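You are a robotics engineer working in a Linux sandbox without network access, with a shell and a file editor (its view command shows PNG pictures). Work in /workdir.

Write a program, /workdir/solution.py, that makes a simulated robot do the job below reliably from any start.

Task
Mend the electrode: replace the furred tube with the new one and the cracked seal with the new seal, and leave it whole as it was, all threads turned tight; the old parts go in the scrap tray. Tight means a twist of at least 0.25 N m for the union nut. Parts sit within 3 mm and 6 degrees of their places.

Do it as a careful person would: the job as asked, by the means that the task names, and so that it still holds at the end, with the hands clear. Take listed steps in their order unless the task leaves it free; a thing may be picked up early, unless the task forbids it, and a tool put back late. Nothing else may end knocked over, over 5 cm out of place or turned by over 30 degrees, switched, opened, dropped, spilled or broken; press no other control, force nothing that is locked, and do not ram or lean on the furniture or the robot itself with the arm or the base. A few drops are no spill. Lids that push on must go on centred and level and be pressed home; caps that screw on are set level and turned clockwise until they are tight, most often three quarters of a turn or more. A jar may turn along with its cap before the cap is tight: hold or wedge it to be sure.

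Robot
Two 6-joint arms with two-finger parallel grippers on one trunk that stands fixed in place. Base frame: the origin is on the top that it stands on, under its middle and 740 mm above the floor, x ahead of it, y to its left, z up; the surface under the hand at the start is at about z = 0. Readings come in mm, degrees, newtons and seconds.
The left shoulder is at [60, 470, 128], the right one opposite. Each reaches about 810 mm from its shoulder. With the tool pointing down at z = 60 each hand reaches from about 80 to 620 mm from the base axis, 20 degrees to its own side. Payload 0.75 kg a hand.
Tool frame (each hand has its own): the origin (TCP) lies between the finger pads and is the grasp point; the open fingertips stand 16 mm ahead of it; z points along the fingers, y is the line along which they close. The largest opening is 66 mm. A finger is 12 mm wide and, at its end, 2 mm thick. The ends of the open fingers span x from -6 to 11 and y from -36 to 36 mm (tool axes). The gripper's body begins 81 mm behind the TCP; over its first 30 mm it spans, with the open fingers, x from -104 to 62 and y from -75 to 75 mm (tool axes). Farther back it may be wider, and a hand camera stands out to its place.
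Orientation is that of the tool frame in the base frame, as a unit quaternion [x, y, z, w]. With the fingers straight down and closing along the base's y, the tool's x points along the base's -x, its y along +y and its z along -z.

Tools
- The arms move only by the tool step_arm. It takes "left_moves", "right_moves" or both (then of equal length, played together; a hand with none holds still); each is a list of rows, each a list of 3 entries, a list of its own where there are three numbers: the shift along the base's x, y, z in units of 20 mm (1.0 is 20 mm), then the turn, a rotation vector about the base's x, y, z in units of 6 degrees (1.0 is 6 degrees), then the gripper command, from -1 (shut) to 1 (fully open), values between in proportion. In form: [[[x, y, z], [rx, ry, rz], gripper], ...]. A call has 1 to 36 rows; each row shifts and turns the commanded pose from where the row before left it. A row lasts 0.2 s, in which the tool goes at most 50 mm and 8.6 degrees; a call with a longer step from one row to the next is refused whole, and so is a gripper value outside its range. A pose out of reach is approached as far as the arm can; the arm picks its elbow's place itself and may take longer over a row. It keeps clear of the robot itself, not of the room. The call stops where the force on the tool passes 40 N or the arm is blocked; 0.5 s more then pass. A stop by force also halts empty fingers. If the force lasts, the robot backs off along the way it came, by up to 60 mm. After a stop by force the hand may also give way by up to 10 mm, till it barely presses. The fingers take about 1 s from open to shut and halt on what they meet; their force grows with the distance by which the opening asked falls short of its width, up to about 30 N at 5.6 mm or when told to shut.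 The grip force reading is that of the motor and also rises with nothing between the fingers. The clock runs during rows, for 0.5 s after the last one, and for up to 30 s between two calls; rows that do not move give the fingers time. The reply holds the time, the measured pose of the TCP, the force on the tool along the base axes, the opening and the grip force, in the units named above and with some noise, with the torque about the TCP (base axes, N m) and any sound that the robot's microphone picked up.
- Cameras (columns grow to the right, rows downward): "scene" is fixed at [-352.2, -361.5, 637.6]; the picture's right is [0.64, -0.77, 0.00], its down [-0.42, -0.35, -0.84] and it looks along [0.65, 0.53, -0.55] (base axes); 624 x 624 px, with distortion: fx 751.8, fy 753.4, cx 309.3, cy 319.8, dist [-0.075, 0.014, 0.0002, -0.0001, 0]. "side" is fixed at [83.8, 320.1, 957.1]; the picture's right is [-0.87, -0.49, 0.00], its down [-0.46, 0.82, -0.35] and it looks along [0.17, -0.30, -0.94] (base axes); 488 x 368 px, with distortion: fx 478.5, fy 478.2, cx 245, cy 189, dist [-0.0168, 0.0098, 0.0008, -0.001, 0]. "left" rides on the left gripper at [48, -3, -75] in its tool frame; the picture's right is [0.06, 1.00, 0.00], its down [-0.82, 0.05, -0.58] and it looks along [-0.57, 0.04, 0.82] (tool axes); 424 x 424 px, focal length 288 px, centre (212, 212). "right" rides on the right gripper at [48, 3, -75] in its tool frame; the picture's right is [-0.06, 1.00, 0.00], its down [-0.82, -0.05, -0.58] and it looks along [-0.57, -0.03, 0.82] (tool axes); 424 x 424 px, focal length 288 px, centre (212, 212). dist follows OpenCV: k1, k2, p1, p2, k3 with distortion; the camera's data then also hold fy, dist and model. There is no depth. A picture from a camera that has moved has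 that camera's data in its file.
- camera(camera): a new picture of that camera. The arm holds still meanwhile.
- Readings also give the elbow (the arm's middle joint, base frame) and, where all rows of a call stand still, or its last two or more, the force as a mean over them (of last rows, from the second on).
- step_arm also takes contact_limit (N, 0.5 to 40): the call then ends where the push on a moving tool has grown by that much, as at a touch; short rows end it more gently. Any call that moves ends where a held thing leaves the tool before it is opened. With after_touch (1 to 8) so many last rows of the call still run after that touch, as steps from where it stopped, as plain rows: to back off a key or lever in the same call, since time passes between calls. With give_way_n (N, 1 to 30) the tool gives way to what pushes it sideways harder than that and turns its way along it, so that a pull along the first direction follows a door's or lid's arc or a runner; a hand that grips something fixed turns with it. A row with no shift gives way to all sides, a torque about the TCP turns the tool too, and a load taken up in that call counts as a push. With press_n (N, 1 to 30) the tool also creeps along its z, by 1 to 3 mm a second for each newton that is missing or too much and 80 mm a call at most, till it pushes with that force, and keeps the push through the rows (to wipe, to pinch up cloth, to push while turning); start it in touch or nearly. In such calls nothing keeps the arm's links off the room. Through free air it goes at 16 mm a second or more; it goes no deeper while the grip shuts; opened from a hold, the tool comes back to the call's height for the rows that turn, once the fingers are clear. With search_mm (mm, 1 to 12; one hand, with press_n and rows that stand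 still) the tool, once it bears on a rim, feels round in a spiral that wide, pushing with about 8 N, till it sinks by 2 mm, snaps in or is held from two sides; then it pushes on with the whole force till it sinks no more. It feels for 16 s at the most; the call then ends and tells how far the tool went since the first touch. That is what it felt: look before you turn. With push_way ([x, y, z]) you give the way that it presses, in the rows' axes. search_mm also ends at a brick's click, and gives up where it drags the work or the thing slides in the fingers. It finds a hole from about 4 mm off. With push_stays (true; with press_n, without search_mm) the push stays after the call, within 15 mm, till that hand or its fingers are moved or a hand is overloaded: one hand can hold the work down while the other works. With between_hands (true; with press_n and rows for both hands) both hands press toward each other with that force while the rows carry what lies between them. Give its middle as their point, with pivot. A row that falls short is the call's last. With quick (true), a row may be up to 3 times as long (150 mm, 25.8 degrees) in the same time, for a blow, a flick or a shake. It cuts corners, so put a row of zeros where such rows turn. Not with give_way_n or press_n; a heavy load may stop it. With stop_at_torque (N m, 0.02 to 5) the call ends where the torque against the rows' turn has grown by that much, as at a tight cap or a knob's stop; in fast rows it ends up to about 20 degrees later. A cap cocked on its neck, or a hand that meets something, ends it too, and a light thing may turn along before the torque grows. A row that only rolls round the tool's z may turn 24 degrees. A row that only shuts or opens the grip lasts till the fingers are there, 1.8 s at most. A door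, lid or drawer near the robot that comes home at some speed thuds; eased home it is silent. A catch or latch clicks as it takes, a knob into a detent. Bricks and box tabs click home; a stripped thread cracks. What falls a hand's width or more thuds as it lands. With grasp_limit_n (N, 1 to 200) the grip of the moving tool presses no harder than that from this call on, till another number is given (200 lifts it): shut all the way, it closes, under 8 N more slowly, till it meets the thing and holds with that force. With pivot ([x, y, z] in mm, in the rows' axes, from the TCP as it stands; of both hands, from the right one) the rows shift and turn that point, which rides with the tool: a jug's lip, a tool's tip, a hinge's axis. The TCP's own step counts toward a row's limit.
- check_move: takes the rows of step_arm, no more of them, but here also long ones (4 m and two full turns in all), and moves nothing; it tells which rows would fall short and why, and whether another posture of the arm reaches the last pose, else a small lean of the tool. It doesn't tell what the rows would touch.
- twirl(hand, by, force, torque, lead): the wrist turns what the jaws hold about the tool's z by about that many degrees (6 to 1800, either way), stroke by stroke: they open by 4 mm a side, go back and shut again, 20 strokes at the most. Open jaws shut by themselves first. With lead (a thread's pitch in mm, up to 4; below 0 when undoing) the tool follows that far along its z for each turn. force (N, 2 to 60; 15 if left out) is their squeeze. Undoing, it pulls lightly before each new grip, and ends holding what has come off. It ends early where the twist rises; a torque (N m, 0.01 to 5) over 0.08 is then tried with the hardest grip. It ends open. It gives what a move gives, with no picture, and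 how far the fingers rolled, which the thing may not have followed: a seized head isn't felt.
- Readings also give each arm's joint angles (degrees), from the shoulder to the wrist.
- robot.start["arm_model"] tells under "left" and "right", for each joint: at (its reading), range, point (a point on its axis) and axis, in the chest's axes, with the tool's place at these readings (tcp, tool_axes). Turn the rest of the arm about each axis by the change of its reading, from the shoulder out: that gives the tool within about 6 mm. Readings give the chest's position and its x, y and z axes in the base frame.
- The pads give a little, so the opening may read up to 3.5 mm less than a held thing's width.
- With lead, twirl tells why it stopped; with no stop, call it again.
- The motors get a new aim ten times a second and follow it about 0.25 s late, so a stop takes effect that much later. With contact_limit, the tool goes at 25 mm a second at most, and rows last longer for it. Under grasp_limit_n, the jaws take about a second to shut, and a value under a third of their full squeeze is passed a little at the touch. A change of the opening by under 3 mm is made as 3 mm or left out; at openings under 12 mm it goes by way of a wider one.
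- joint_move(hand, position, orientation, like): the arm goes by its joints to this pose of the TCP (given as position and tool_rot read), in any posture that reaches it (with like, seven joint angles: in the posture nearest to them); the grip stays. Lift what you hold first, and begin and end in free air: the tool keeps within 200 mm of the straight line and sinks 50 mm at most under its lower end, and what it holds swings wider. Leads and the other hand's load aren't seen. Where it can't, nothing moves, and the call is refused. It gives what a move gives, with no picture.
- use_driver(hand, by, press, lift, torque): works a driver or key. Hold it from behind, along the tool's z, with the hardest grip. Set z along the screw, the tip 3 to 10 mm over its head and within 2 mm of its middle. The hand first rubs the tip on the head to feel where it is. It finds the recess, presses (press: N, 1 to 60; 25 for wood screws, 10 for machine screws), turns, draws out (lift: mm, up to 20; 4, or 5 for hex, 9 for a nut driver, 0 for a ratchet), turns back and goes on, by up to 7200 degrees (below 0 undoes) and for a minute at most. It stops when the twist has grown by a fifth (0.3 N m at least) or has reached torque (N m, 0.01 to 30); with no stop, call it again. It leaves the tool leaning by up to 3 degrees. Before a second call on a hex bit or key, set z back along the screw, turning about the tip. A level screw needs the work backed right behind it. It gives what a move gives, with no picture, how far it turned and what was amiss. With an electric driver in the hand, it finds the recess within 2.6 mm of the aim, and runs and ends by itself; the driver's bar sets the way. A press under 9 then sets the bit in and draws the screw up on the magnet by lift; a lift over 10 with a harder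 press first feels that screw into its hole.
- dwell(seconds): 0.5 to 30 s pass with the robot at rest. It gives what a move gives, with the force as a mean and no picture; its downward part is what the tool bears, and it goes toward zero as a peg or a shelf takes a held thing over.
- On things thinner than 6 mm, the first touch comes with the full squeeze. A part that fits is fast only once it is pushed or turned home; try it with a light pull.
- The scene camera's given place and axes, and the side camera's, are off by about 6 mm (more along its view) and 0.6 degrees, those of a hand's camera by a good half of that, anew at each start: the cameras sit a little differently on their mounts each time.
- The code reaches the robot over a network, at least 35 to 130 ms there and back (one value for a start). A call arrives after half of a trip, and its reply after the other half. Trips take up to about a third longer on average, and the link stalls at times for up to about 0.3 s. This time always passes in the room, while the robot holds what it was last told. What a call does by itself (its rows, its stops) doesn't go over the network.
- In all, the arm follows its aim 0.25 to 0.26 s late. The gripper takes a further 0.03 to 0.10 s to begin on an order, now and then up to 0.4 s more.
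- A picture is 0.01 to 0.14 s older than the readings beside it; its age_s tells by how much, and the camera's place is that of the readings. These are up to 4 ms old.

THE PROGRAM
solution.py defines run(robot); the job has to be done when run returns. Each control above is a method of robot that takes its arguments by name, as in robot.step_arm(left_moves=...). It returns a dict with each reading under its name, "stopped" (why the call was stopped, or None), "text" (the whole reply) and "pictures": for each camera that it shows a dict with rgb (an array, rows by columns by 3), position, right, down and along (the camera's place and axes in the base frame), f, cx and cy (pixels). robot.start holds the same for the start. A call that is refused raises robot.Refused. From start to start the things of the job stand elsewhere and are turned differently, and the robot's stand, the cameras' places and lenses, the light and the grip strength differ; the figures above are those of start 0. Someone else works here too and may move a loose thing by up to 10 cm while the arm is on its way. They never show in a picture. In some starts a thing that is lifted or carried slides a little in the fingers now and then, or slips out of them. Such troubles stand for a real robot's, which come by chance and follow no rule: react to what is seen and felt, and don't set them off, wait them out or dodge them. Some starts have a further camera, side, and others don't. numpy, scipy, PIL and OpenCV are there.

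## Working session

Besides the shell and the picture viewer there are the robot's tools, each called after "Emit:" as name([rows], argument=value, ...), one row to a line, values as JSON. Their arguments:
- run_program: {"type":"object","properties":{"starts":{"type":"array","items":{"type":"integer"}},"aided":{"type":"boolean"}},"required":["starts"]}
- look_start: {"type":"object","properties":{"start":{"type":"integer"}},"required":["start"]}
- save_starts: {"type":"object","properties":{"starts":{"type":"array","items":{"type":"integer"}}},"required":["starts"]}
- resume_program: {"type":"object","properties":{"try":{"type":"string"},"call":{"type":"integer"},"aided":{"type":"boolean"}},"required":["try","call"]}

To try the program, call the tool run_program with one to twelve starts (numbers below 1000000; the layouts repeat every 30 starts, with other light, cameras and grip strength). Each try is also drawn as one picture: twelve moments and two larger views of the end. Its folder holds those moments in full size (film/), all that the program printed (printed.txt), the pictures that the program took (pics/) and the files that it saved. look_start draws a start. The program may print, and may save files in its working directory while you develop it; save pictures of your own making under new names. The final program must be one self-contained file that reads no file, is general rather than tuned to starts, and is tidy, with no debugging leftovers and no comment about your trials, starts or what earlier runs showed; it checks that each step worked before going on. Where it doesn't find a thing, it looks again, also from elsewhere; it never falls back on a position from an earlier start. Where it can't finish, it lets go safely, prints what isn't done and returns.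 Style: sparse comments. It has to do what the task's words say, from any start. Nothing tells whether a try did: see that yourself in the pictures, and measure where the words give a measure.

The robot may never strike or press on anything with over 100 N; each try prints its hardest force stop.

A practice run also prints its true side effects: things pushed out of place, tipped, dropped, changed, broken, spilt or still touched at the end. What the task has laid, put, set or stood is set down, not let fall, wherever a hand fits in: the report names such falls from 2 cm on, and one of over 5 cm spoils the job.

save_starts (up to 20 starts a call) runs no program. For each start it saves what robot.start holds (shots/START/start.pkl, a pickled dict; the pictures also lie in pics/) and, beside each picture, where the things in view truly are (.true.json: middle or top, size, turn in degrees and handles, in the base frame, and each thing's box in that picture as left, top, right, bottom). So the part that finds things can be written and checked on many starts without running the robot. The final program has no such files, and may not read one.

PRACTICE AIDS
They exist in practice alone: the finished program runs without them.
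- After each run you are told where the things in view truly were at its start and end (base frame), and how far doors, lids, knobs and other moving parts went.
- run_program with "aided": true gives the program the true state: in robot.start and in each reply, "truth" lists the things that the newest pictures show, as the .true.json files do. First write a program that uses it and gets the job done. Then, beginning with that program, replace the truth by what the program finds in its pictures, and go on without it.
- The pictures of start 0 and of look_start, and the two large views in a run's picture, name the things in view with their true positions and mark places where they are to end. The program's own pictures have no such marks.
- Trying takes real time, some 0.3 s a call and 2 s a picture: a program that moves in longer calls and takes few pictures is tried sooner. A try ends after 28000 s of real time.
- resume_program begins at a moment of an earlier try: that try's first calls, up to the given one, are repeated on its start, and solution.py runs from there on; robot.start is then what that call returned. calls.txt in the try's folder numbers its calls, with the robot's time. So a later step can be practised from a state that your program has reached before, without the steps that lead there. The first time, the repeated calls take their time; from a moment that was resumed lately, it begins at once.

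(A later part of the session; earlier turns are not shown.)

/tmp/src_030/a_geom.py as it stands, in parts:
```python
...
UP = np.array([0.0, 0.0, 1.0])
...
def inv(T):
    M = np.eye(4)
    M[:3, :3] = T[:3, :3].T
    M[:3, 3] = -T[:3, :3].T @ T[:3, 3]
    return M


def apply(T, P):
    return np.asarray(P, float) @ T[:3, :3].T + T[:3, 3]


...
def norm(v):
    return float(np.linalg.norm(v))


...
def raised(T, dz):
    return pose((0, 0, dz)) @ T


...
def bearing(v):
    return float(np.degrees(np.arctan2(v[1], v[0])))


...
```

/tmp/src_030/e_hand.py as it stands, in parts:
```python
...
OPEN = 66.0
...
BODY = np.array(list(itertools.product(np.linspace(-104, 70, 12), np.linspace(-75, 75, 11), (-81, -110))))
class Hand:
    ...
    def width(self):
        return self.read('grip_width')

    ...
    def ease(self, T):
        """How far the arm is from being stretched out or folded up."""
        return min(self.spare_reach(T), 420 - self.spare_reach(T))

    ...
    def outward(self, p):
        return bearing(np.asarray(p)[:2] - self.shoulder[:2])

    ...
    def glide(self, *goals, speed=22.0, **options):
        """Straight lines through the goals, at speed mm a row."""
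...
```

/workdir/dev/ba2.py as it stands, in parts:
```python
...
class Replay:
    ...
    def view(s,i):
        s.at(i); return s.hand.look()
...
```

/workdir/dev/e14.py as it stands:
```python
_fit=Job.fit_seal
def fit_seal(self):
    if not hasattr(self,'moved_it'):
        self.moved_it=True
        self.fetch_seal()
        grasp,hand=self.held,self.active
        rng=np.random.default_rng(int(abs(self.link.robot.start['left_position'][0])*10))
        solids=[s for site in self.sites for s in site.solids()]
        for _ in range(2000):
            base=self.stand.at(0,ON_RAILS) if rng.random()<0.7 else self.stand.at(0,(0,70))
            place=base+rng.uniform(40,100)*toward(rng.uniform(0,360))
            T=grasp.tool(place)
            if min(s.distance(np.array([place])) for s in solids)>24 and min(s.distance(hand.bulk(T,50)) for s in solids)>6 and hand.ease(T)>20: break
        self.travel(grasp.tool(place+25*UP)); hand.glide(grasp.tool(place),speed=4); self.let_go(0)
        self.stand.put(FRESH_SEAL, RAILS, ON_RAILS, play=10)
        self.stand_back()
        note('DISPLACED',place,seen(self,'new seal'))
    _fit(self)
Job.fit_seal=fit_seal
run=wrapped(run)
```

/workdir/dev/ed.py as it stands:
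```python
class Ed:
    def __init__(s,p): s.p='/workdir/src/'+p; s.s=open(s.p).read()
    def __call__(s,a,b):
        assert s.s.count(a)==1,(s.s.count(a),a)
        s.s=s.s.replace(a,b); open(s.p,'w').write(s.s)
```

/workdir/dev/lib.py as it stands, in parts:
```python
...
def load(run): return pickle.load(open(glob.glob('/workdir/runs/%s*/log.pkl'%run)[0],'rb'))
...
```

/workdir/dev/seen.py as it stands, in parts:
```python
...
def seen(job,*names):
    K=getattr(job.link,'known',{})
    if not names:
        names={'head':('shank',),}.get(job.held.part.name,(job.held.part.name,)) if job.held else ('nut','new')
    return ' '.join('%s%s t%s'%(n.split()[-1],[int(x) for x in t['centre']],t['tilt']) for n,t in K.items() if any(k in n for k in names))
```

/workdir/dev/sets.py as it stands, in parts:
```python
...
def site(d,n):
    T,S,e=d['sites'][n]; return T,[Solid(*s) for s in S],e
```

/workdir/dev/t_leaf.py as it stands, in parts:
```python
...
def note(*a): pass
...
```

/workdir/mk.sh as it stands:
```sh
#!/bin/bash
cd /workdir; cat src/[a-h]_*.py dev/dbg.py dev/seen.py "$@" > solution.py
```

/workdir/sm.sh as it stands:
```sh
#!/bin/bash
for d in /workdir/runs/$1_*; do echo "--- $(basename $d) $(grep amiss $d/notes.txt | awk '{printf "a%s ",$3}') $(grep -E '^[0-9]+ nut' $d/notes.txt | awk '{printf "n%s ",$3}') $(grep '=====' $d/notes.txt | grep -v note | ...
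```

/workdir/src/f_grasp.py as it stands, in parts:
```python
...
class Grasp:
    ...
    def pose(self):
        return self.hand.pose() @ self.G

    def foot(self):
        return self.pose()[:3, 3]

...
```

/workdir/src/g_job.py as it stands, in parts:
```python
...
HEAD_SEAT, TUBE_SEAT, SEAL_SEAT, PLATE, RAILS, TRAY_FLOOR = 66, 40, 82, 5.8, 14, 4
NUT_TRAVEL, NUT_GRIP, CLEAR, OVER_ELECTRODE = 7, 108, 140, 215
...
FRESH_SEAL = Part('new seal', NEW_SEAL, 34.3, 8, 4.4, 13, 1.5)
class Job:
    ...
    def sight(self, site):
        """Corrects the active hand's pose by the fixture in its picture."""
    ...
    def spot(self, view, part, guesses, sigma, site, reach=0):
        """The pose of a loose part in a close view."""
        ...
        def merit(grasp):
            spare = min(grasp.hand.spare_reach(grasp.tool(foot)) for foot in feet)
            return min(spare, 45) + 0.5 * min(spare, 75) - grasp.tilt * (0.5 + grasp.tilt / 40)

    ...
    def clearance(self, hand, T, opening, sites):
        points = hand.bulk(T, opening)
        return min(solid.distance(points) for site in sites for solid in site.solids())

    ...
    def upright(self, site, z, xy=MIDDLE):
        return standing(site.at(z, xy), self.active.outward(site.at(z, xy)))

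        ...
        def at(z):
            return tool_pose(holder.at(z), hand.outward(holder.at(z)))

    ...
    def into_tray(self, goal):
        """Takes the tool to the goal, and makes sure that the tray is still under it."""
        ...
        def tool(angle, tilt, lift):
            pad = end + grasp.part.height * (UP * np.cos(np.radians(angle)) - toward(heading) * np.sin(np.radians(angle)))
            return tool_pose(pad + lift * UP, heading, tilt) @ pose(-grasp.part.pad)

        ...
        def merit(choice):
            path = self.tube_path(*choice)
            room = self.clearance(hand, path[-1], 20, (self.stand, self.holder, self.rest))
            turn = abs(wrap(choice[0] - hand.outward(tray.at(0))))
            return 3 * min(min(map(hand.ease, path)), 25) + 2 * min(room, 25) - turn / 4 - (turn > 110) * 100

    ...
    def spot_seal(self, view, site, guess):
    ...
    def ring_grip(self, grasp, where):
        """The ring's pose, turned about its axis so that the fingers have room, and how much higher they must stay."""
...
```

```bash
cd /workdir/dev && cat > p7.py <<'EOF'
from ed import Ed
e=Ed('g_job.py')
e('''                    eye, level = view.T[:3, 3] * [1, 1, 0], pose(rv=(0, 0, bearing((view.T @ T)[:3, 0])))
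''','''                    # The heading that was seen from afar is the better one, but for a half turn.
                    heading = bearing((view.T @ T)[:3, 0])
                    off = (bearing(site.T[:3, 0]) - heading + 90) % 180 - 90
                    eye, level = view.T[:3, 3] * [1, 1, 0], pose(rv=(0, 0, heading + off * (abs(off) < 15)))
''')
e('''    def take(self, grasp, site, where, lift=0):
        """Grips a part that has the pose where; the tool starts above it."""
        hand, part = self.active, grasp.part
        goal = raised(where @ inv(grasp.G), lift)
        hand.glide(raised(goal, 40), raised(goal, 12), speed=10)
        self.sight(site)
        hand.grip = part.width + 16
''','''    def hover(self, grasp, site, where):
        """Comes down to just over a part that has the pose where, and looks."""
        goal = where @ inv(grasp.G)
        self.active.glide(raised(goal, 40), raised(goal, 12), speed=10)
        return self.sight(site)

    def take(self, grasp, site, where, lift=0):
        hand, part = self.active, grasp.part
        goal = raised(where @ inv(grasp.G), lift)
        hand.grip = part.width + 16
''')
e('''        self.take(grasp, site, where)
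        if site is self.holder:''','''        self.hover(grasp, site, where)
        self.take(grasp, site, where)
        if site is self.holder:''')
e('''        self.take(grasp, holder, self.upright(holder, z))
''','''        self.hover(grasp, holder, self.upright(holder, z))
        self.take(grasp, holder, self.upright(holder, z))
''')
e('''        self.take(grasp, site, where)
        grasp.hand.glide(raised(grasp.hand.pose(), 30)''','''        self.hover(grasp, site, where)
        self.take(grasp, site, where)
        grasp.hand.glide(raised(grasp.hand.pose(), 30)''')
e('''        if back == CLEAR:
            above = self.ring_grip(grasp, where)[0] @ inv(grasp.G)
            grasp.hand.glide(raised(above, CLEAR), raised(above, 50), speed=12)
            where = self.spot_seal(self.sight(site), site, where)
        if z != SEAL_SEAT:
            where, lift = self.ring_grip(grasp, where)
        self.take(grasp, site, where, lift)
''','''        if z != SEAL_SEAT:
            where, lift = self.ring_grip(grasp, where)
        if back == CLEAR:
            grasp.hand.glide(raised(where @ inv(grasp.G), CLEAR))
        close = self.spot(self.hover(grasp, site, where), FRESH_SEAL, [where], (4, 4, 1.2, 2, 2, 0.01), site, 40)
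        note('close', close[:3, 3] - where[:3, 3])
        self.take(grasp, site, pose(close[:3, 3] - where[:3, 3]) @ where, lift)
''')
e('''        def merit(place):
            room = np.percentile(np.linalg.norm(litter - place, axis=1), 2) if len(litter) else 0
            return min(room, 32) + min(hand.ease(grasp.tool(place)), 20) - norm(place - self.tray.at(0)) / 6

        place = max(apply(self.tray.T, list(itertools.product(range(-18, 19, 6), range(-36, 37, 6), (TRAY_FLOOR,)))), key=merit)
        self.into_tray(grasp.tool(place + 90 * UP))
        hand.glide(grasp.tool(place + 45 * UP))
        hand.glide(grasp.tool(place + 2 * UP), speed=5)
        note('laid', hand.width(), apply(inv(self.tray.T), place), merit(place), grasp.foot(), seen(self, 'cracked', 'furred', 'tray'))
''','''        def merit(T):
            """The seal lies clear of the tube, and the hand juts out little beyond the tray."""
            place = (T @ grasp.G)[:3, 3]
            free = np.percentile(np.linalg.norm(litter - place, axis=1), 2) if len(litter) else 0
            room = self.clearance(hand, T, OPEN, (self.stand,))
            jut = apply(T, BODY)[:, 0].max() / 4 + norm(place - self.tray.at(0)) / 6
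            return 2 * min(free, 30) + 2 * min(hand.ease(T), 20) + min(room, 20) - jut

        places = apply(self.tray.T, list(itertools.product(range(-20, 21, 10), range(-36, 37, 12), (TRAY_FLOOR,))))
        goal = max((grasp.tool(p, hand.outward(p) + turn) for p in places for turn in range(-45, 46, 15)), key=merit)
        self.into_tray(raised(goal, 90))
        hand.glide(raised(goal, 45))
        hand.glide(raised(goal, 2), speed=5)
        note('laid', hand.width(), apply(inv(self.tray.T), (goal @ grasp.G)[:3, 3]), bearing(-goal[:3, 0]), hand.outward(goal[:3, 3]), grasp.foot(), seen(self, 'cracked', 'furred', 'tray'))
''')
EOF
python p7.py && cd .. && ./mk.sh dev/e14.py && grep -n "def fetch_seal" -A24 src/g_job.py
```

```text
716:    def fetch_seal(self):
717-        (site, z, xy), grasp = self.places[FRESH_SEAL], self.seal_grasp()
718-        self.use(grasp.hand)
719-        back = {SEAL_SEAT: 50, RAILS: 80}.get(z, CLEAR)
720-        view = self.approach(site, lambda: grasp.tool(site.at(z, xy - 25 * unit(xy))), back)
721-        try:
722-            where, lift = self.spot_seal(view, site, self.upright(site, z, xy)), 0
723-        except Trouble:
724-            self.hunt_seal()
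725-            raise
726-        if z != SEAL_SEAT:
727-            where, lift = self.ring_grip(grasp, where)
728-        if back == CLEAR:
729-            grasp.hand.glide(raised(where @ inv(grasp.G), CLEAR))
730-        close = self.spot(self.hover(grasp, site, where), FRESH_SEAL, [where], (4, 4, 1.2, 2, 2, 0.01), site, 40)
731-        note('close', close[:3, 3] - where[:3, 3])
732-        self.take(grasp, site, pose(close[:3, 3] - where[:3, 3]) @ where, lift)
733-        grasp.hand.glide(raised(grasp.hand.pose(), 20), speed=6)
734-
735-    def seal_off_seat(self):
736-        """Looks at the seal on the holder: a measure of its shift, lean and height, and the side where it hangs over."""
737-        hand, holder = self.active, self.holder
738-        hand.glide(raised(hand.pose(), 10), speed=5)
739-        hand.grip = OPEN
740-        hand.glide(self.seal_grasp().tool(holder.at(SEAL_SEAT + 25)), speed=6)
```

Emit:
run_program(starts=[140,148,146,135,134,151,152,153,154,155,156,157], aided=true)

```text
start 140: the program ran to its end; ended at 484 s after 361 calls; force stops 0; side effects: none; picture: runs/033_start140/film.png
truly, at the start (base frame, mm): new tube middle [140.0, -12.0, 49.0], turned -90.0 degrees; new seal middle [140.0, -62.0, 17.0], turned -90.0 degrees; electrode shank middle [160.0, 150.0, 113.0], turned -90.0 degrees; spatter guard middle [160.0, 150.0, 122.0], turned -90.0 degrees; union nut middle [160.0, 150.0, 91.0], turned -90.0 degrees; electrode tip middle [160.0, 150.0, 162.0], turned -90.0 degrees; scrap tray top [270.0, -50.0, 4.0], turned -90.0 degrees; electrode holder middle [160.0, 150.0, 43.0], turned -90.0 degrees; leaflet middle [502.0, 93.0, 133.0], turned -101.0 degrees
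truly, at the end (base frame, mm): new tube middle [160.0, 150.0, 83.0], turned -89.0 degrees; new seal middle [160.0, 150.0, 85.0], turned -84.0 degrees; electrode shank middle [160.0, 150.0, 113.0], turned -90.0 degrees; spatter guard middle [160.0, 150.0, 121.0], turned -132.0 degrees; union nut middle [160.0, 150.0, 90.0], turned -131.0 degrees; electrode tip middle [160.0, 150.0, 162.0], turned -90.0 degrees; furred tube middle [278.0, -58.0, 8.0], turned -170.0 degrees; cracked seal middle [252.0, -92.0, 7.0], turned -98.0 degrees; scrap tray top [270.0, -57.0, 4.0], turned -91.0 degrees; electrode holder middle [160.0, 150.0, 43.0], turned -91.0 degrees; leaflet middle [502.0, 93.0, 133.0], turned -101.0 degrees; scrap tray middle [270.0, -57.0, 13.0], turned -91.0 degrees
The electrode is mended.

start 148: the program ran to its end; ended at 459 s after 361 calls; force stops 0; side effects: none; picture: runs/033_start148/film.png
truly, at the start (base frame, mm): new tube middle [240.0, -112.0, 49.0], turned -90.0 degrees; new seal middle [240.0, -162.0, 17.0], turned -90.0 degrees; electrode shank middle [260.0, 50.0, 113.0], turned -90.0 degrees; spatter guard middle [260.0, 50.0, 122.0], turned -90.0 degrees; union nut middle [260.0, 50.0, 91.0], turned -90.0 degrees; electrode tip middle [260.0, 50.0, 162.0], turned -90.0 degrees; scrap tray top [370.0, -150.0, 4.0], turned -90.0 degrees; electrode holder middle [260.0, 50.0, 43.0], turned -90.0 degrees; scrap tray middle [370.0, -150.0, 13.0], turned -90.0 degrees; leaflet middle [517.0, 192.0, 133.0], turned -83.0 degrees
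truly, at the end (base frame, mm): new tube middle [260.0, 50.0, 83.0], turned -85.0 degrees; new seal middle [260.0, 51.0, 85.0], turned -68.0 degrees; electrode shank middle [260.0, 51.0, 113.0], turned -88.0 degrees; spatter guard middle [260.0, 50.0, 121.0], turned -133.0 degrees; union nut middle [260.0, 50.0, 90.0], turned -128.0 degrees; electrode tip middle [260.0, 51.0, 162.0], turned -88.0 degrees; furred tube middle [356.0, -164.0, 9.0], turned -22.0 degrees; cracked seal middle [352.0, -116.0, 7.0], turned -63.0 degrees; scrap tray top [372.0, -145.0, 4.0], turned -90.0 degrees; leaflet middle [517.0, 192.0, 133.0], turned -83.0 degrees; scrap tray middle [372.0, -145.0, 13.0], turned -90.0 degrees; electrode holder middle [260.0, 50.0, 43.0], turned -90.0 degrees
The electrode is mended.

start 146: the program ran to its end; ended at 466 s after 359 calls; force stops 0; side effects: none; picture: runs/033_start146/film.png
truly, at the start (base frame, mm): new tube middle [190.0, -62.0, 49.0], turned -90.0 degrees; new seal middle [190.0, -112.0, 17.0], turned -90.0 degrees; electrode shank middle [210.0, 100.0, 113.0], turned -90.0 degrees; spatter guard middle [210.0, 100.0, 122.0], turned -90.0 degrees; union nut middle [210.0, 100.0, 91.0], turned -90.0 degrees; electrode tip middle [210.0, 100.0, 162.0], turned -90.0 degrees; scrap tray top [320.0, -100.0, 4.0], turned -90.0 degrees; electrode holder middle [210.0, 100.0, 43.0], turned -90.0 degrees; scrap tray middle [320.0, -100.0, 13.0], turned -90.0 degrees; leaflet middle [560.0, 16.0, 133.0], turned -84.0 degrees
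truly, at the end (base frame, mm): new tube middle [210.0, 100.0, 83.0], turned -84.0 degrees; new seal middle [210.0, 100.0, 85.0], turned -40.0 degrees; electrode shank middle [210.0, 100.0, 113.0], turned -90.0 degrees; spatter guard middle [210.0, 100.0, 121.0], turned -134.0 degrees; union nut middle [210.0, 100.0, 90.0], turned -133.0 degrees; electrode tip middle [210.0, 100.0, 162.0], turned -90.0 degrees; furred tube middle [300.0, -100.0, 9.0], turned -21.0 degrees; cracked seal middle [335.0, -108.0, 7.0], turned -115.0 degrees; scrap tray top [322.0, -98.0, 4.0], turned -90.0 degrees; electrode holder middle [210.0, 100.0, 43.0], turned -91.0 degrees; scrap tray middle [322.0, -98.0, 13.0], turned -90.0 degrees
The electrode is mended.

start 135: the program ran to its end; ended at 469 s after 354 calls; force stops 0; side effects: none; picture: runs/033_start135/film.png
truly, at the start (base frame, mm): new tube middle [240.0, -62.0, 49.0], turned -90.0 degrees; new seal middle [240.0, -112.0, 17.0], turned -90.0 degrees; electrode shank middle [260.0, 100.0, 113.0], turned -90.0 degrees; spatter guard middle [260.0, 100.0, 122.0], turned -90.0 degrees; union nut middle [260.0, 100.0, 91.0], turned -90.0 degrees; electrode tip middle [260.0, 100.0, 162.0], turned -90.0 degrees; scrap tray top [370.0, -100.0, 4.0], turned -90.0 degrees; electrode holder middle [260.0, 100.0, 43.0], turned -90.0 degrees; scrap tray middle [370.0, -100.0, 13.0], turned -90.0 degrees; leaflet middle [504.0, 216.0, 133.0], turned -96.0 degrees
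truly, at the end (base frame, mm): new tube middle [260.0, 100.0, 83.0], turned -78.0 degrees; new seal middle [260.0, 100.0, 85.0], turned -64.0 degrees; electrode shank middle [260.0, 100.0, 113.0], turned -91.0 degrees; spatter guard middle [260.0, 101.0, 121.0], turned -158.0 degrees; union nut middle [260.0, 100.0, 90.0], turned -154.0 degrees; electrode tip middle [260.0, 100.0, 162.0], turned -91.0 degrees; furred tube middle [360.0, -111.0, 9.0], turned -23.0 degrees; cracked seal middle [392.0, -124.0, 7.0], turned -165.0 degrees; scrap tray top [374.0, -100.0, 4.0], turned -90.0 degrees; leaflet middle [504.0, 216.0, 133.0], turned -96.0 degrees; electrode holder middle [260.0, 100.0, 43.0], turned -90.0 degrees; scrap tray middle [374.0, -100.0, 13.0], turned -90.0 degrees
The electrode is mended.

start 134: the program ran to its end; ended at 464 s after 330 calls; force stops 0; side effects: none; picture: runs/033_start134/film.png
truly, at the start (base frame, mm): new tube middle [240.0, -162.0, 49.0], turned -90.0 degrees; new seal middle [242.0, -209.0, 17.0], turned -93.0 degrees; electrode shank middle [260.0, 0.0, 113.0], turned -90.0 degrees; spatter guard middle [260.0, 0.0, 122.0], turned -90.0 degrees; union nut middle [260.0, 0.0, 91.0], turned -90.0 degrees; electrode tip middle [260.0, 0.0, 162.0], turned -90.0 degrees; scrap tray top [370.0, -200.0, 4.0], turned -90.0 degrees; electrode holder middle [260.0, 0.0, 43.0], turned -90.0 degrees; scrap tray middle [370.0, -200.0, 13.0], turned -90.0 degrees; leaflet middle [593.0, -52.0, 133.0], turned -105.0 degrees
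truly, at the end (base frame, mm): new tube middle [260.0, 0.0, 83.0], turned -83.0 degrees; new seal middle [260.0, 0.0, 85.0], turned -80.0 degrees; electrode shank middle [260.0, 0.0, 113.0], turned -97.0 degrees; spatter guard middle [260.0, 0.0, 121.0], turned -138.0 degrees; union nut middle [260.0, 0.0, 90.0], turned -137.0 degrees; electrode tip middle [260.0, 0.0, 162.0], turned -97.0 degrees; furred tube middle [359.0, -197.0, 9.0], turned -20.0 degrees; cracked seal middle [398.0, -194.0, 7.0], turned -72.0 degrees; scrap tray top [376.0, -196.0, 4.0], turned -91.0 degrees; scrap tray middle [376.0, -196.0, 13.0], turned -91.0 degrees; electrode holder middle [260.0, 0.0, 43.0], turned -89.0 degrees
The electrode is mended.

start 151: the program ran to its end; ended at 476 s after 353 calls; force stops 0; side effects: none; picture: runs/033_start151/film.png
truly, at the start (base frame, mm): new tube middle [140.0, -12.0, 49.0], turned -90.0 degrees; new seal middle [147.0, -51.0, 14.0], turned -93.0 degrees; electrode shank middle [160.0, 150.0, 113.0], turned -90.0 degrees; spatter guard middle [160.0, 150.0, 122.0], turned -90.0 degrees; union nut middle [160.0, 150.0, 91.0], turned -90.0 degrees; electrode tip middle [160.0, 150.0, 162.0], turned -90.0 degrees; scrap tray top [270.0, -50.0, 4.0], turned -90.0 degrees; leaflet middle [483.0, 190.0, 133.0], turned -89.0 degrees
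truly, at the end (base frame, mm): new tube middle [160.0, 150.0, 83.0], turned -89.0 degrees; new seal middle [160.0, 150.0, 85.0], turned -72.0 degrees; electrode shank middle [160.0, 150.0, 113.0], turned -92.0 degrees; spatter guard middle [160.0, 151.0, 121.0], turned 162.0 degrees; union nut middle [160.0, 150.0, 90.0], turned 163.0 degrees; electrode tip middle [160.0, 150.0, 162.0], turned -92.0 degrees; furred tube middle [274.0, -53.0, 9.0], turned -161.0 degrees; cracked seal middle [244.0, -89.0, 7.0], turned -102.0 degrees; scrap tray top [267.0, -54.0, 4.0], turned -91.0 degrees; leaflet middle [483.0, 190.0, 133.0], turned -89.0 degrees; electrode holder middle [160.0, 150.0, 43.0], turned -91.0 degrees; scrap tray middle [267.0, -54.0, 13.0], turned -91.0 degrees
The electrode is mended.

start 152: the program ran to its end; ended at 512 s after 412 calls; force stops 0; side effects: none; picture: runs/033_start152/film.png
truly, at the start (base frame, mm): new tube middle [290.0, -12.0, 49.0], turned -90.0 degrees; new seal middle [290.0, -60.0, 17.0], turned -90.0 degrees; electrode shank middle [310.0, 150.0, 113.0], turned -90.0 degrees; spatter guard middle [310.0, 150.0, 122.0], turned -90.0 degrees; union nut middle [310.0, 150.0, 91.0], turned -90.0 degrees; electrode tip middle [310.0, 150.0, 162.0], turned -90.0 degrees; scrap tray top [420.0, -50.0, 4.0], turned -90.0 degrees; electrode holder middle [310.0, 150.0, 43.0], turned -90.0 degrees; leaflet middle [562.0, 279.0, 133.0], turned -96.0 degrees
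truly, at the end (base frame, mm): new tube middle [310.0, 150.0, 83.0], turned -79.0 degrees; new seal middle [310.0, 150.0, 85.0], turned -91.0 degrees; electrode shank middle [311.0, 150.0, 113.0], turned -89.0 degrees; spatter guard middle [310.0, 150.0, 121.0], turned -134.0 degrees; union nut middle [310.0, 150.0, 90.0], turned -134.0 degrees; electrode tip middle [311.0, 150.0, 162.0], turned -89.0 degrees; furred tube middle [441.0, -55.0, 9.0], turned -160.0 degrees; cracked seal middle [407.0, -58.0, 7.0], turned -122.0 degrees; scrap tray top [425.0, -58.0, 4.0], turned -90.0 degrees; electrode holder middle [310.0, 150.0, 43.0], turned -90.0 degrees; leaflet middle [562.0, 279.0, 133.0], turned -96.0 degrees
The electrode is mended.

start 153: the program ran to its end; ended at 455 s after 333 calls; force stops 0; side effects: none; picture: runs/033_start153/film.png
truly, at the start (base frame, mm): new tube middle [140.0, -112.0, 49.0], turned -90.0 degrees; new seal middle [140.0, -162.0, 17.0], turned -90.0 degrees; electrode shank middle [160.0, 50.0, 113.0], turned -90.0 degrees; spatter guard middle [160.0, 50.0, 122.0], turned -90.0 degrees; union nut middle [160.0, 50.0, 91.0], turned -90.0 degrees; electrode tip middle [160.0, 50.0, 162.0], turned -90.0 degrees; scrap tray top [270.0, -150.0, 4.0], turned -90.0 degrees; electrode holder middle [160.0, 50.0, 43.0], turned -90.0 degrees; scrap tray middle [270.0, -150.0, 13.0], turned -90.0 degrees; leaflet middle [491.0, 120.0, 133.0], turned -101.0 degrees
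truly, at the end (base frame, mm): new tube middle [160.0, 50.0, 83.0], turned -90.0 degrees; new seal middle [160.0, 50.0, 85.0], turned -102.0 degrees; electrode shank middle [160.0, 50.0, 113.0], turned -91.0 degrees; spatter guard middle [160.0, 50.0, 121.0], turned -139.0 degrees; union nut middle [160.0, 50.0, 90.0], turned -139.0 degrees; electrode tip middle [160.0, 50.0, 162.0], turned -91.0 degrees; furred tube middle [253.0, -147.0, 9.0], turned -21.0 degrees; cracked seal middle [281.0, -163.0, 7.0], turned -85.0 degrees; scrap tray top [273.0, -143.0, 4.0], turned -90.0 degrees; scrap tray middle [273.0, -143.0, 13.0], turned -90.0 degrees; leaflet middle [491.0, 120.0, 133.0], turned -101.0 degrees; electrode holder middle [160.0, 50.0, 43.0], turned -91.0 degrees
The electrode is mended.

start 154: the program ran to its end; ended at 470 s after 350 calls; force stops 0; side effects: none; picture: runs/033_start154/film.png
truly, at the start (base frame, mm): new tube middle [190.0, -112.0, 49.0], turned -90.0 degrees; new seal middle [190.0, -162.0, 17.0], turned -90.0 degrees; electrode shank middle [210.0, 50.0, 113.0], turned -90.0 degrees; spatter guard middle [210.0, 50.0, 122.0], turned -90.0 degrees; union nut middle [210.0, 50.0, 91.0], turned -90.0 degrees; electrode tip middle [210.0, 50.0, 162.0], turned -90.0 degrees; scrap tray top [320.0, -150.0, 4.0], turned -90.0 degrees; electrode holder middle [210.0, 50.0, 43.0], turned -90.0 degrees; scrap tray middle [320.0, -150.0, 13.0], turned -90.0 degrees; leaflet middle [524.0, 75.0, 133.0], turned -98.0 degrees
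truly, at the end (base frame, mm): new tube middle [210.0, 50.0, 83.0], turned -89.0 degrees; new seal middle [210.0, 50.0, 85.0], turned -84.0 degrees; electrode shank middle [210.0, 51.0, 113.0], turned -89.0 degrees; spatter guard middle [210.0, 50.0, 121.0], turned -139.0 degrees; union nut middle [210.0, 50.0, 90.0], turned -138.0 degrees; electrode tip middle [210.0, 51.0, 162.0], turned -89.0 degrees; furred tube middle [304.0, -149.0, 9.0], turned -20.0 degrees; cracked seal middle [335.0, -168.0, 7.0], turned -71.0 degrees; scrap tray top [324.0, -141.0, 4.0], turned -90.0 degrees; scrap tray middle [324.0, -141.0, 13.0], turned -90.0 degrees; electrode holder middle [210.0, 50.0, 43.0], turned -90.0 degrees; leaflet middle [524.0, 75.0, 133.0], turned -98.0 degrees
The electrode is mended.

start 155: the program ran to its end; ended at 488 s after 358 calls; force stops 0; side effects: none; picture: runs/033_start155/film.png
truly, at the start (base frame, mm): new tube middle [240.0, -12.0, 49.0], turned -90.0 degrees; new seal middle [240.0, -62.0, 17.0], turned -90.0 degrees; electrode shank middle [260.0, 150.0, 113.0], turned -90.0 degrees; spatter guard middle [260.0, 150.0, 122.0], turned -90.0 degrees; union nut middle [260.0, 150.0, 91.0], turned -90.0 degrees; electrode tip middle [260.0, 150.0, 162.0], turned -90.0 degrees; scrap tray top [351.0, 21.0, 4.0], turned -87.0 degrees; electrode holder middle [260.0, 150.0, 43.0], turned -90.0 degrees; leaflet middle [560.0, 118.0, 133.0], turned -92.0 degrees; scrap tray middle [351.0, 21.0, 13.0], turned -87.0 degrees
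truly, at the end (base frame, mm): new tube middle [260.0, 150.0, 83.0], turned -77.0 degrees; new seal middle [260.0, 150.0, 85.0], turned -94.0 degrees; electrode shank middle [260.0, 150.0, 113.0], turned -91.0 degrees; spatter guard middle [260.0, 150.0, 121.0], turned -146.0 degrees; union nut middle [260.0, 150.0, 90.0], turned -147.0 degrees; electrode tip middle [260.0, 150.0, 162.0], turned -91.0 degrees; furred tube middle [374.0, 22.0, 9.0], turned 173.0 degrees; cracked seal middle [336.0, 22.0, 7.0], turned -121.0 degrees; scrap tray top [352.0, 18.0, 4.0], turned -87.0 degrees; electrode holder middle [260.0, 150.0, 43.0], turned -90.0 degrees; leaflet middle [560.0, 118.0, 133.0], turned -92.0 degrees; scrap tray middle [352.0, 18.0, 13.0], turned -87.0 degrees
The electrode is mended.

start 156: the program ran to its end; ended at 302 s after 230 calls; force stops 0; side effects: el seal is still touched; picture: runs/033_start156/film.png
truly, at the start (base frame, mm): new tube middle [90.0, -62.0, 49.0], turned -90.0 degrees; new seal middle [90.0, -112.0, 17.0], turned -90.0 degrees; electrode shank middle [110.0, 100.0, 113.0], turned -90.0 degrees; spatter guard middle [110.0, 100.0, 122.0], turned -90.0 degrees; union nut middle [110.0, 100.0, 91.0], turned -90.0 degrees; electrode tip middle [110.0, 100.0, 162.0], turned -90.0 degrees; scrap tray top [220.0, -100.0, 4.0], turned -90.0 degrees; leaflet middle [462.0, 26.0, 133.0], turned -87.0 degrees; scrap tray middle [220.0, -100.0, 13.0], turned -90.0 degrees; electrode holder middle [110.0, 100.0, 43.0], turned -90.0 degrees
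truly, at the end (base frame, mm): new tube middle [110.0, 100.0, 83.0], turned -88.0 degrees; new seal middle [15.0, -68.0, 136.0], turned -103.0 degrees; electrode shank middle [200.0, 332.0, 53.0], turned -53.0 degrees; spatter guard middle [200.0, 331.0, 62.0], turned 103.0 degrees; union nut middle [200.0, 331.0, 31.0], turned 103.0 degrees; electrode tip middle [200.0, 332.0, 102.0], turned -53.0 degrees; furred tube middle [229.0, -99.0, 9.0], turned 16.0 degrees; cracked seal middle [196.0, -121.0, 7.0], turned -101.0 degrees; scrap tray top [218.0, -105.0, 4.0], turned -90.0 degrees; electrode holder middle [110.0, 100.0, 43.0], turned -90.0 degrees; scrap tray middle [218.0, -105.0, 13.0], turned -90.0 degrees
Stopped: a place is out of reach. Not done: fitting the new seal, putting the head back, tightening the union nut, taking the hands clear.

start 157: the program ran to its end; ended at 474 s after 356 calls; force stops 0; side effects: none; picture: runs/033_start157/film.png
truly, at the start (base frame, mm): new tube middle [240.0, -112.0, 49.0], turned -90.0 degrees; new seal middle [240.0, -162.0, 17.0], turned -90.0 degrees; electrode shank middle [260.0, 50.0, 113.0], turned -90.0 degrees; spatter guard middle [260.0, 50.0, 122.0], turned -90.0 degrees; union nut middle [260.0, 50.0, 91.0], turned -90.0 degrees; electrode tip middle [260.0, 50.0, 162.0], turned -90.0 degrees; scrap tray top [370.0, -150.0, 4.0], turned -90.0 degrees; electrode holder middle [260.0, 50.0, 43.0], turned -90.0 degrees; scrap tray middle [370.0, -150.0, 13.0], turned -90.0 degrees; leaflet middle [600.0, 12.0, 133.0], turned -82.0 degrees
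truly, at the end (base frame, mm): new tube middle [260.0, 50.0, 83.0], turned -89.0 degrees; new seal middle [260.0, 50.0, 85.0], turned -79.0 degrees; electrode shank middle [260.0, 50.0, 113.0], turned -91.0 degrees; spatter guard middle [260.0, 50.0, 121.0], turned -134.0 degrees; union nut middle [260.0, 50.0, 90.0], turned -133.0 degrees; electrode tip middle [260.0, 50.0, 162.0], turned -91.0 degrees; furred tube middle [352.0, -148.0, 9.0], turned -23.0 degrees; cracked seal middle [381.0, -167.0, 7.0], turned -77.0 degrees; scrap tray top [372.0, -148.0, 4.0], turned -90.0 degrees; scrap tray middle [372.0, -148.0, 13.0], turned -90.0 degrees; electrode holder middle [260.0, 50.0, 43.0], turned -91.0 degrees
The electrode is mended.
```

```bash
cd /workdir && ./sm.sh 033 ' close' 110 | grep -v -E 'MOVED|RETRY the new seal is not where'; for s in 156; do echo "--- $s"; awk '/===== fit_seal/{p=1} p' runs/033_start$s/notes.txt | grep -v -E '^[0-9]+ (nip|held|lower)' | sed 's/tube\[[^]]*\] t[0-9]* //; s/ nut\[.*//; s/ shank\[.*//' | cut -c1-200 | head -30; done; tail -16 runs/033_start156/calls.txt | cut -c1-260
```

```text
--- 033_start134 a0.48  n7.08 n7.05 n7.08 n0.24  stand_back
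188 close [-0.42, -0.49, -0.05]
208 close [-0.42, -1.13, 0.74]
269 SEARCH [0.32, 0.79, 67.1] ['the left tool went since the first touch: [-0.8, 3.6, -18.1]', 'stopped in row
--- 033_start135 a0.9  n7.07 n6.33 n7.22 n0.09  stand_back
195 close [-1.71, -0.26, -0.86]
226 close [0.02, -0.47, 0.08]
--- 033_start140 a0.96  n6.72 n6.57 n6.35 n-0.29  stand_back
215 close [2.72, 1.45, 1.68]
236 close [-0.46, 2.29, 2.33]
--- 033_start146 a0.61  n6.91 n6.52 n6.86 n-0.01  stand_back
198 close [-0.58, 0.21, 0.45]
227 close [-1.91, -2.59, 2.23]
--- 033_start148 a0.57  n6.87 n6.74 n7.05 n-0.15  stand_back
197 close [-0.8, -0.55, 0.82]
229 close [1.74, 1.27, 0.23]
--- 033_start151 a1.22  n6.89 n6.29 n6.58 n-0.15  stand_back
194 close [2.31, -2.59, 2.94]
225 close [3.05, 0.42, 2.22]
--- 033_start152 a0.79  n6.99 n6.75 n7.07 n-0.27  stand_back
199 close [-1.92, 4.49, 3.19]
227 close [6.81, 6.76, 1.56]
268 RETRY the hand does not come to the new seal tube[310, 150, 83] t0 seal[203, -106, 3] t0 shank[399, 381, 5
289 close [1.44, 4.46, 3.29]
347 SEARCH [0.95, -1.07, 65.9] ['the left tool went since the first touch: [0.2, 0.7, -18.8]', 'stopped in row
--- 033_start153 a1.06  n6.98 n6.77 n6.75 n-0.43  stand_back
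192 close [-0.07, -1.29, 0.56]
221 close [-0.72, -0.91, 0.53]
--- 033_start154 a0.77  n6.91 n6.67 n6.84 n-0.19  stand_back
197 close [-0.23, -0.84, 0.4]
225 close [-1.14, -1.55, 2.45]
--- 033_start155 a0.76  n6.87 n6.62 n6.76 n-0.17  stand_back
195 close [-0.99, 0.88, 3.01]
242 close [-0.38, -0.73, 0.39]
--- 033_start156  n6.85 n6.74  fit_seal
197 close [1.05, -0.42, -0.27]
216 RETRY a place is out of reach tube[110, 100, 83] t0 seal[-7, -100, 71] t1 shank[200, 332, 53] t0 guard[200
220 RETRY a place is out of reach tube[110, 100, 83] t0 seal[9, -73, 132] t2 shank[200, 332, 53] t0 guard[200,
224 RETRY a place is out of reach tube[110, 100, 83] t0 seal[12, -71, 144] t2 shank[200, 332, 53] t0 guard[200
227 RETRY a place is out of reach tube[110, 100, 83] t0 seal[12, -70, 142] t2 shank[200, 332, 53] t0 guard[200
--- 033_start157 a0.47  n6.83 n6.67 n6.96 n0.01  stand_back
204 close [-0.79, -0.74, 0.85]
226 close [0.02, -0.43, 0.83]
--- 156
192 ===== fit_seal 258.1
195 sight stand g 0.83 83.48 [1.07, -3.73, -0.78, -1.47, -1.53, -2.97]  seal[90, -112, 17] t0
195 spot new seal 0.91 119.0 [0.01, -49.51, 14.41] 0.27 seal[90, -112, 17] t0
195 spot new seal 0.92 121.0 [0.01, -49.83, 14.0] 0.44 seal[90, -112, 17] t0
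195 rests [0.01, -49.83, 14.0] 0.44
195 heading 0 1 72.93 17
197 sight stand g 0.94 34.0 [1.07, -3.73, -0.78, -1.47, -1.53, -2.97]  seal[90, -112, 17] t0
197 spot new seal 0.92 118.0 [1.05, -50.25, 13.73] 0.52 seal[90, -112, 17] t0
197 close [1.05, -0.42, -0.27]
206 took new seal 33.6 8.6 [-0.81, 2.15, -1.87, -0.19, 0.33, 0.21] seal[91, -114, 17] t0
212 took new seal 33.7 8.8 [-0.29, 0.89, -0.27, -0.44, 0.23, 0.14] seal[90, -114, 17] t0
216 RETRY a place is out of reach seal[-7, -100, 71] t1
220 RETRY a place is out of reach seal[9, -73, 132] t2
224 RETRY a place is out of reach seal[12, -71, 144] t2
227 RETRY a place is out of reach seal[12, -70, 142] t2
215 286.8 s step_arm
216 288.4 s step_arm
217 289.4 s step_arm
218 291.3 s step_arm
219 292.1 s joint_move
220 293.1 s step_arm
221 294.1 s step_arm
222 294.8 s step_arm
223 295.6 s joint_move
224 296.4 s step_arm
225 297.4 s step_arm
226 298.2 s joint_move
227 299.0 s step_arm
228 300.0 s step_arm
229 300.8 s joint_move
230 301.6 s step_arm
```

```bash
cd /workdir && for d in runs/030_* runs/033_*; do echo "$(basename $d) $(awk '/ close /{c=$0} /took new seal/{t=$0; p=1} p&&/ held /{print c, "|", t, "|", $0; exit}' $d/notes.txt | sed 's/tube\[[^|]*//; s/took new seal//' | cut -c1-190)"; done; awk '/===== fit_seal/{p=1} p' runs/033_start152/notes.txt | grep -v -E '^[0-9]+ (nip|lower)' | sed 's/tube\[[^]]*\] t[0-9]* //; s/ nut\[.*//; s/ shank\[.*//' | cut -c1-200 | head -44; python - <<'EOF'
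import pickle
L=pickle.load(open('/workdir/runs/033_start156/log.pkl','rb'))
for i in (216,220): print([l for l in L[i][2]['text'].split('\n') if 'reach' in l or 'left_joint' in l])
print(L[0][2]['arm_model']['left']['range'])
EOF
```

```text
030_start110  | 204  34.2 5.8 [-0.31, 1.83, -0.99, -0.35, 0.32, 0.16] | 208 held 1 0.97 [-0.91, 0.11, -0.37, -0.84, -0.86, 0.01]
030_start122  | 206  33.9 8.4 [-1.71, -1.02, 0.11, -0.79, -0.46, -0.17] | 210 held 1 0.92 [1.76, 0.17, -4.27, -2.43, 1.73, 0.09]
030_start123  | 197  34.2 5.3 [-0.31, -1.51, -0.67, -0.18, 0.19, 0.1] | 201 held 1 1.0 [0.09, 0.05, 0.16, -0.01, -1.18, 0.0]
030_start124  | 190  34.5 6.1 [-1.25, -0.32, 0.26, -0.58, 0.01, -0.85] | 194 held 1 0.97 [0.24, -0.07, 0.73, 0.05, -0.99, -0.0]
030_start125  | 213  34.1 5.4 [1.48, 0.74, -0.49, -1.07, -0.47, -0.42] | 217 held 1 0.98 [-0.29, -0.09, 1.05, 0.16, -1.56, -0.0]
030_start126  | 193  34.3 6.9 [-0.33, 0.32, 0.04, -0.96, 0.24, 0.18] | 197 held 1 0.99 [0.06, -0.06, 0.75, 0.53, -0.59, -0.01]
030_start127  | 208  34.0 6.9 [1.2, -1.52, -0.6, 0.0, 0.04, 0.63] | 212 held 1 0.99 [0.16, -0.09, 0.24, 0.73, -1.24, -0.02]
030_start128  | 207  34.4 6.3 [0.08, -0.65, 0.17, -0.67, -0.16, 0.44] | 211 held 20 0.84 [0.81, 0.06, -0.85, 0.11, 0.75, -0.01]
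030_start129  | 205  34.4 4.8 [-0.25, -1.04, 0.9, -1.2, -0.48, 0.3] | 209 held 20 0.72 [-1.07, 0.15, 2.82, 0.68, -0.2, -0.04]
030_start130  | 198  34.1 8.2 [0.51, 0.08, 0.75, -0.12, -0.26, -0.32] | 202 held 1 1.0 [1.0, -0.03, -0.27, 0.55, -0.2, -0.01]
030_start131  | 193  34.0 8.5 [-0.57, -2.65, -0.58, -0.14, 0.17, -0.12] | 197 held 1 0.98 [-0.43, -0.01, 0.76, 0.4, 0.93, -0.0]
030_start132  | 193  34.3 5.9 [-0.93, -0.98, 0.55, 0.01, 0.69, 0.56] | 197 held 1 0.98 [0.22, 0.04, 0.65, 0.16, -0.62, -0.0]
033_start134 208 close [-0.42, -1.13, 0.74] | 212  33.9 8.9 [-0.12, -1.84, -0.89, 0.15, -0.28, -0.15] | 216 held 1 1.0 [-0.25, -0.06, -0.08, 0.45, -1.0, -0.0]
033_start135 226 close [0.02, -0.47, 0.08] | 230  34.3 7.3 [-0.34, 1.41, -0.87, -0.29, -0.27, 0.02] | 234 held 1 1.0 [-0.2, -0.12, -0.96, 0.13, -1.6, -0.0]
033_start140 236 close [-0.46, 2.29, 2.33] | 244  34.2 6.3 [-0.16, 0.43, 0.72, -1.26, -0.07, 0.53] | 248 held 1 1.0 [0.12, -0.01, 0.2, -0.06, -0.59, 0.0]
033_start146 227 close [-1.91, -2.59, 2.23] | 231  34.2 5.7 [-0.7, -2.18, -0.97, 0.34, -0.13, -0.25] | 235 held 1 1.0 [-0.66, -0.14, 0.09, 0.49, -0.22, -0.02]
033_start148 229 close [1.74, 1.27, 0.23] | 233  34.2 6.0 [-0.01, 0.25, 0.35, 0.04, -0.04, -0.08] | 237 held 1 1.0 [-0.08, -0.07, 0.8, 0.26, -1.72, 0.0]
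033_start151 225 close [3.05, 0.42, 2.22] | 232  34.2 7.9 [-0.32, 0.46, -1.12, -0.24, -0.18, 0.39] | 236 held 1 0.98 [-0.65, 0.02, 0.42, 0.36, -1.23, -0.01]
033_start152 289 close [1.44, 4.46, 3.29] | 293  34.0 7.1 [-0.79, 1.19, -0.9, -0.03, 0.08, 0.07] | 297 held 1 0.89 [0.24, -0.17, -0.66, 1.42, -0.44, -0.07]
033_start153 221 close [-0.72, -0.91, 0.53] | 225  34.2 6.8 [-0.25, -1.66, 0.3, -0.25, -0.15, 0.55] | 229 held 1 0.98 [0.04, -0.13, 0.29, 0.5, -0.61, -0.01]
033_start154 225 close [-1.14, -1.55, 2.45] | 228  34.2 8.0 [-1.39, 0.06, -0.39, -0.04, 0.23, 0.12] | 232 held 1 1.0 [-0.7, -0.16, 0.0, 1.52, -0.97, -0.02]
033_start155 242 close [-0.38, -0.73, 0.39] | 246  34.0 6.5 [-0.93, 1.68, -1.18, -0.27, -0.18, 0.18] | 250 held 1 0.91 [-0.39, -0.05, 0.59, 0.09, -1.74, 0.0]
033_start156 
033_start157 226 close [0.02, -0.43, 0.83] | 231  33.9 6.4 [0.2, -0.62, 0.05, 0.13, 0.16, 0.52] | 235 held 1 0.98 [-0.46, 0.04, 0.76, -0.54, -2.44, 0.01]
194 ===== fit_seal 249.8
197 sight stand g 0.74 101.0 [-3.7, 0.14, 5.36, -1.06, 1.61, -0.99]  seal[290, -60, 17] t0
197 spot new seal 0.89 117.0 [-2.43, -46.26, 20.19] 1.51 seal[290, -60, 17] t0
197 spot new seal 0.69 92.0 [-1.15, -50.8, 14.26] 6.8 seal[290, -60, 17] t0
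197 rests [-1.43, -50.08, 15.25] 6.8
197 heading 15 0 77.5 18
199 sight stand g 0.41 47.59 [-3.7, 0.14, 5.36, -1.06, 1.61, -0.99]  seal[290, -60, 17] t0
199 spot new seal 0.95 122.0 [-3.34, -45.58, 18.44] 3.4 seal[290, -60, 17] t0
199 close [-1.92, 4.49, 3.19]
207 took new seal 34.2 7.1 [-0.73, 1.86, -2.3, -0.22, -0.6, -1.21] seal[289, -60, 17] t0
212 took new seal 34.2 7.2 [-0.6, 0.41, -0.49, -0.5, -0.62, -0.5] seal[290, -60, 17] t0
221 DISPLACED [202.72, -110.88, 0.0] seal[211, -105, 3] t0
225 sight stand 2 0.81 111.77 [-0.31, -0.01, 7.28, -0.96, 3.68, -0.92]  seal[211, -105, 3] t0
225 spot new seal 0.89 81.0 [-81.74, -90.65, 10.32] 2.38 seal[211, -105, 3] t0
225 spot new seal 0.82 83.0 [-85.48, -100.0, 0.01] 7.75 seal[211, -105, 3] t0
225 rests [-85.48, -100.01, 0.0] 0.0
225 heading 0 1 72.16 18
227 sight stand g 0.86 12.0 [-0.31, -0.01, 7.28, -0.96, 3.68, -0.92]  seal[211, -105, 3] t0
227 spot new seal 0.5 65.0 [-78.67, -93.25, 1.56] 1.14 seal[211, -105, 3] t0
227 close [6.81, 6.76, 1.56]
268 RETRY the hand does not come to the new seal seal[203, -106, 3] t0
277 sight stand g 0.81 111.18 [0.22, 0.83, 7.75, -0.94, 3.69, -0.92]  seal[203, -106, 3] t0
277 spot new seal 0.13 10.31 [-61.46, -85.04, 13.26] 1.32 seal[203, -106, 3] t0
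281 hunt 0.92 [215.31, -142.86, 0.0] seal[203, -106, 3] t0
281 RETRY the new seal is not where it was seal[203, -106, 3] t0
286 sight stand 2 0.98 172.0 [1.35, -0.38, 4.91, 0.67, 2.64, -0.76]  seal[203, -106, 3] t0
286 spot new seal 0.77 102.0 [-88.26, -94.29, 1.76] 1.93 seal[203, -106, 3] t0
286 spot new seal 0.77 103.0 [-88.06, -95.49, 0.0] 2.52 seal[203, -106, 3] t0
286 rests [-88.06, -95.49, 0.0] 0.0
286 heading 0 2 68.0 25
289 sight stand g 0.48 6.22 [1.35, -0.38, 4.91, 0.67, 2.64, -0.76]  seal[203, -106, 3] t0
289 spot new seal 0.96 121.99 [-86.62, -91.03, 3.29] 1.1 seal[203, -106, 3] t0
289 close [1.44, 4.46, 3.29]
293 took new seal 34.0 7.1 [-0.79, 1.19, -0.9, -0.03, 0.08, 0.07] seal[203, -106, 3] t0
297 held 1 0.89 [0.24, -0.17, -0.66, 1.42, -0.44, -0.07]
297 sight holder 2 0.87 144.54 [-2.01, -4.15, -0.72, 0.31, 2.22, -0.99] [-7.95, 12.12, 167.35] seal[301, 164, 170] t1
299 held 1 0.96 [-0.07, 0.15, 0.26, -0.95, -0.03, 0.05]
299 sight holder 2 0.8 142.06 [-1.97, -3.51, -0.63, 0.33, 2.18, -0.79] [-0.11, 1.34, 132.65] seal[308, 152, 136] t1
300 held 1 0.96 [0.0, 0.0, -0.01, -0.11, 0.05, 0.01]
300 sight holder 2 0.78 139.83 [-1.88, -3.5, -0.92, 0.39, 2.18, -0.75] [-0.03, 1.38, 132.36] seal[308, 152, 136] t1
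302 held 1 0.95 [0.07, -0.18, -0.47, 0.86, -0.23, -0.04]
302 sight holder 2 0.73 161.54 [-1.44, -3.54, 0.36, 1.14, 2.79, -0.12] [1.24, 0.76, 90.23] seal[310, 152, 92] t0
304 held 1 0.93 [0.25, 0.02, -0.42, 0.3, -0.06, -0.01]
304 sight holder 2 0.73 159.41 [-1.2, -3.5, 0.25, 1.08, 2.89, -0.12] [0.05, -0.17, 88.91] seal[309, 150, 90] t0
['left_joint angles: [95.9, 35.5, 0.0, 65.4, 0.6, 64.8, 2.5]', "left hand out of reach, approached as far as the arm can: row 5 (row 5: the arm would meet the robot's body; short by 9.0 mm and 0.0 degrees)"]
['left_joint angles: [94.6, 27.8, 0.0, 66.5, 0.3, 72.3, 3.5]', "left hand out of reach, approached as far as the arm can: row 2 (row 2: the arm would meet the robot's body; short by 8.0 mm and 1.0 degrees)"]
[[-175.0, 175.0], [-104.0, 70.0], [0.0, 0.0], [2.0, 178.0], [-175.0, 175.0], [-105.0, 126.0], [-175.0, 175.0]]
```

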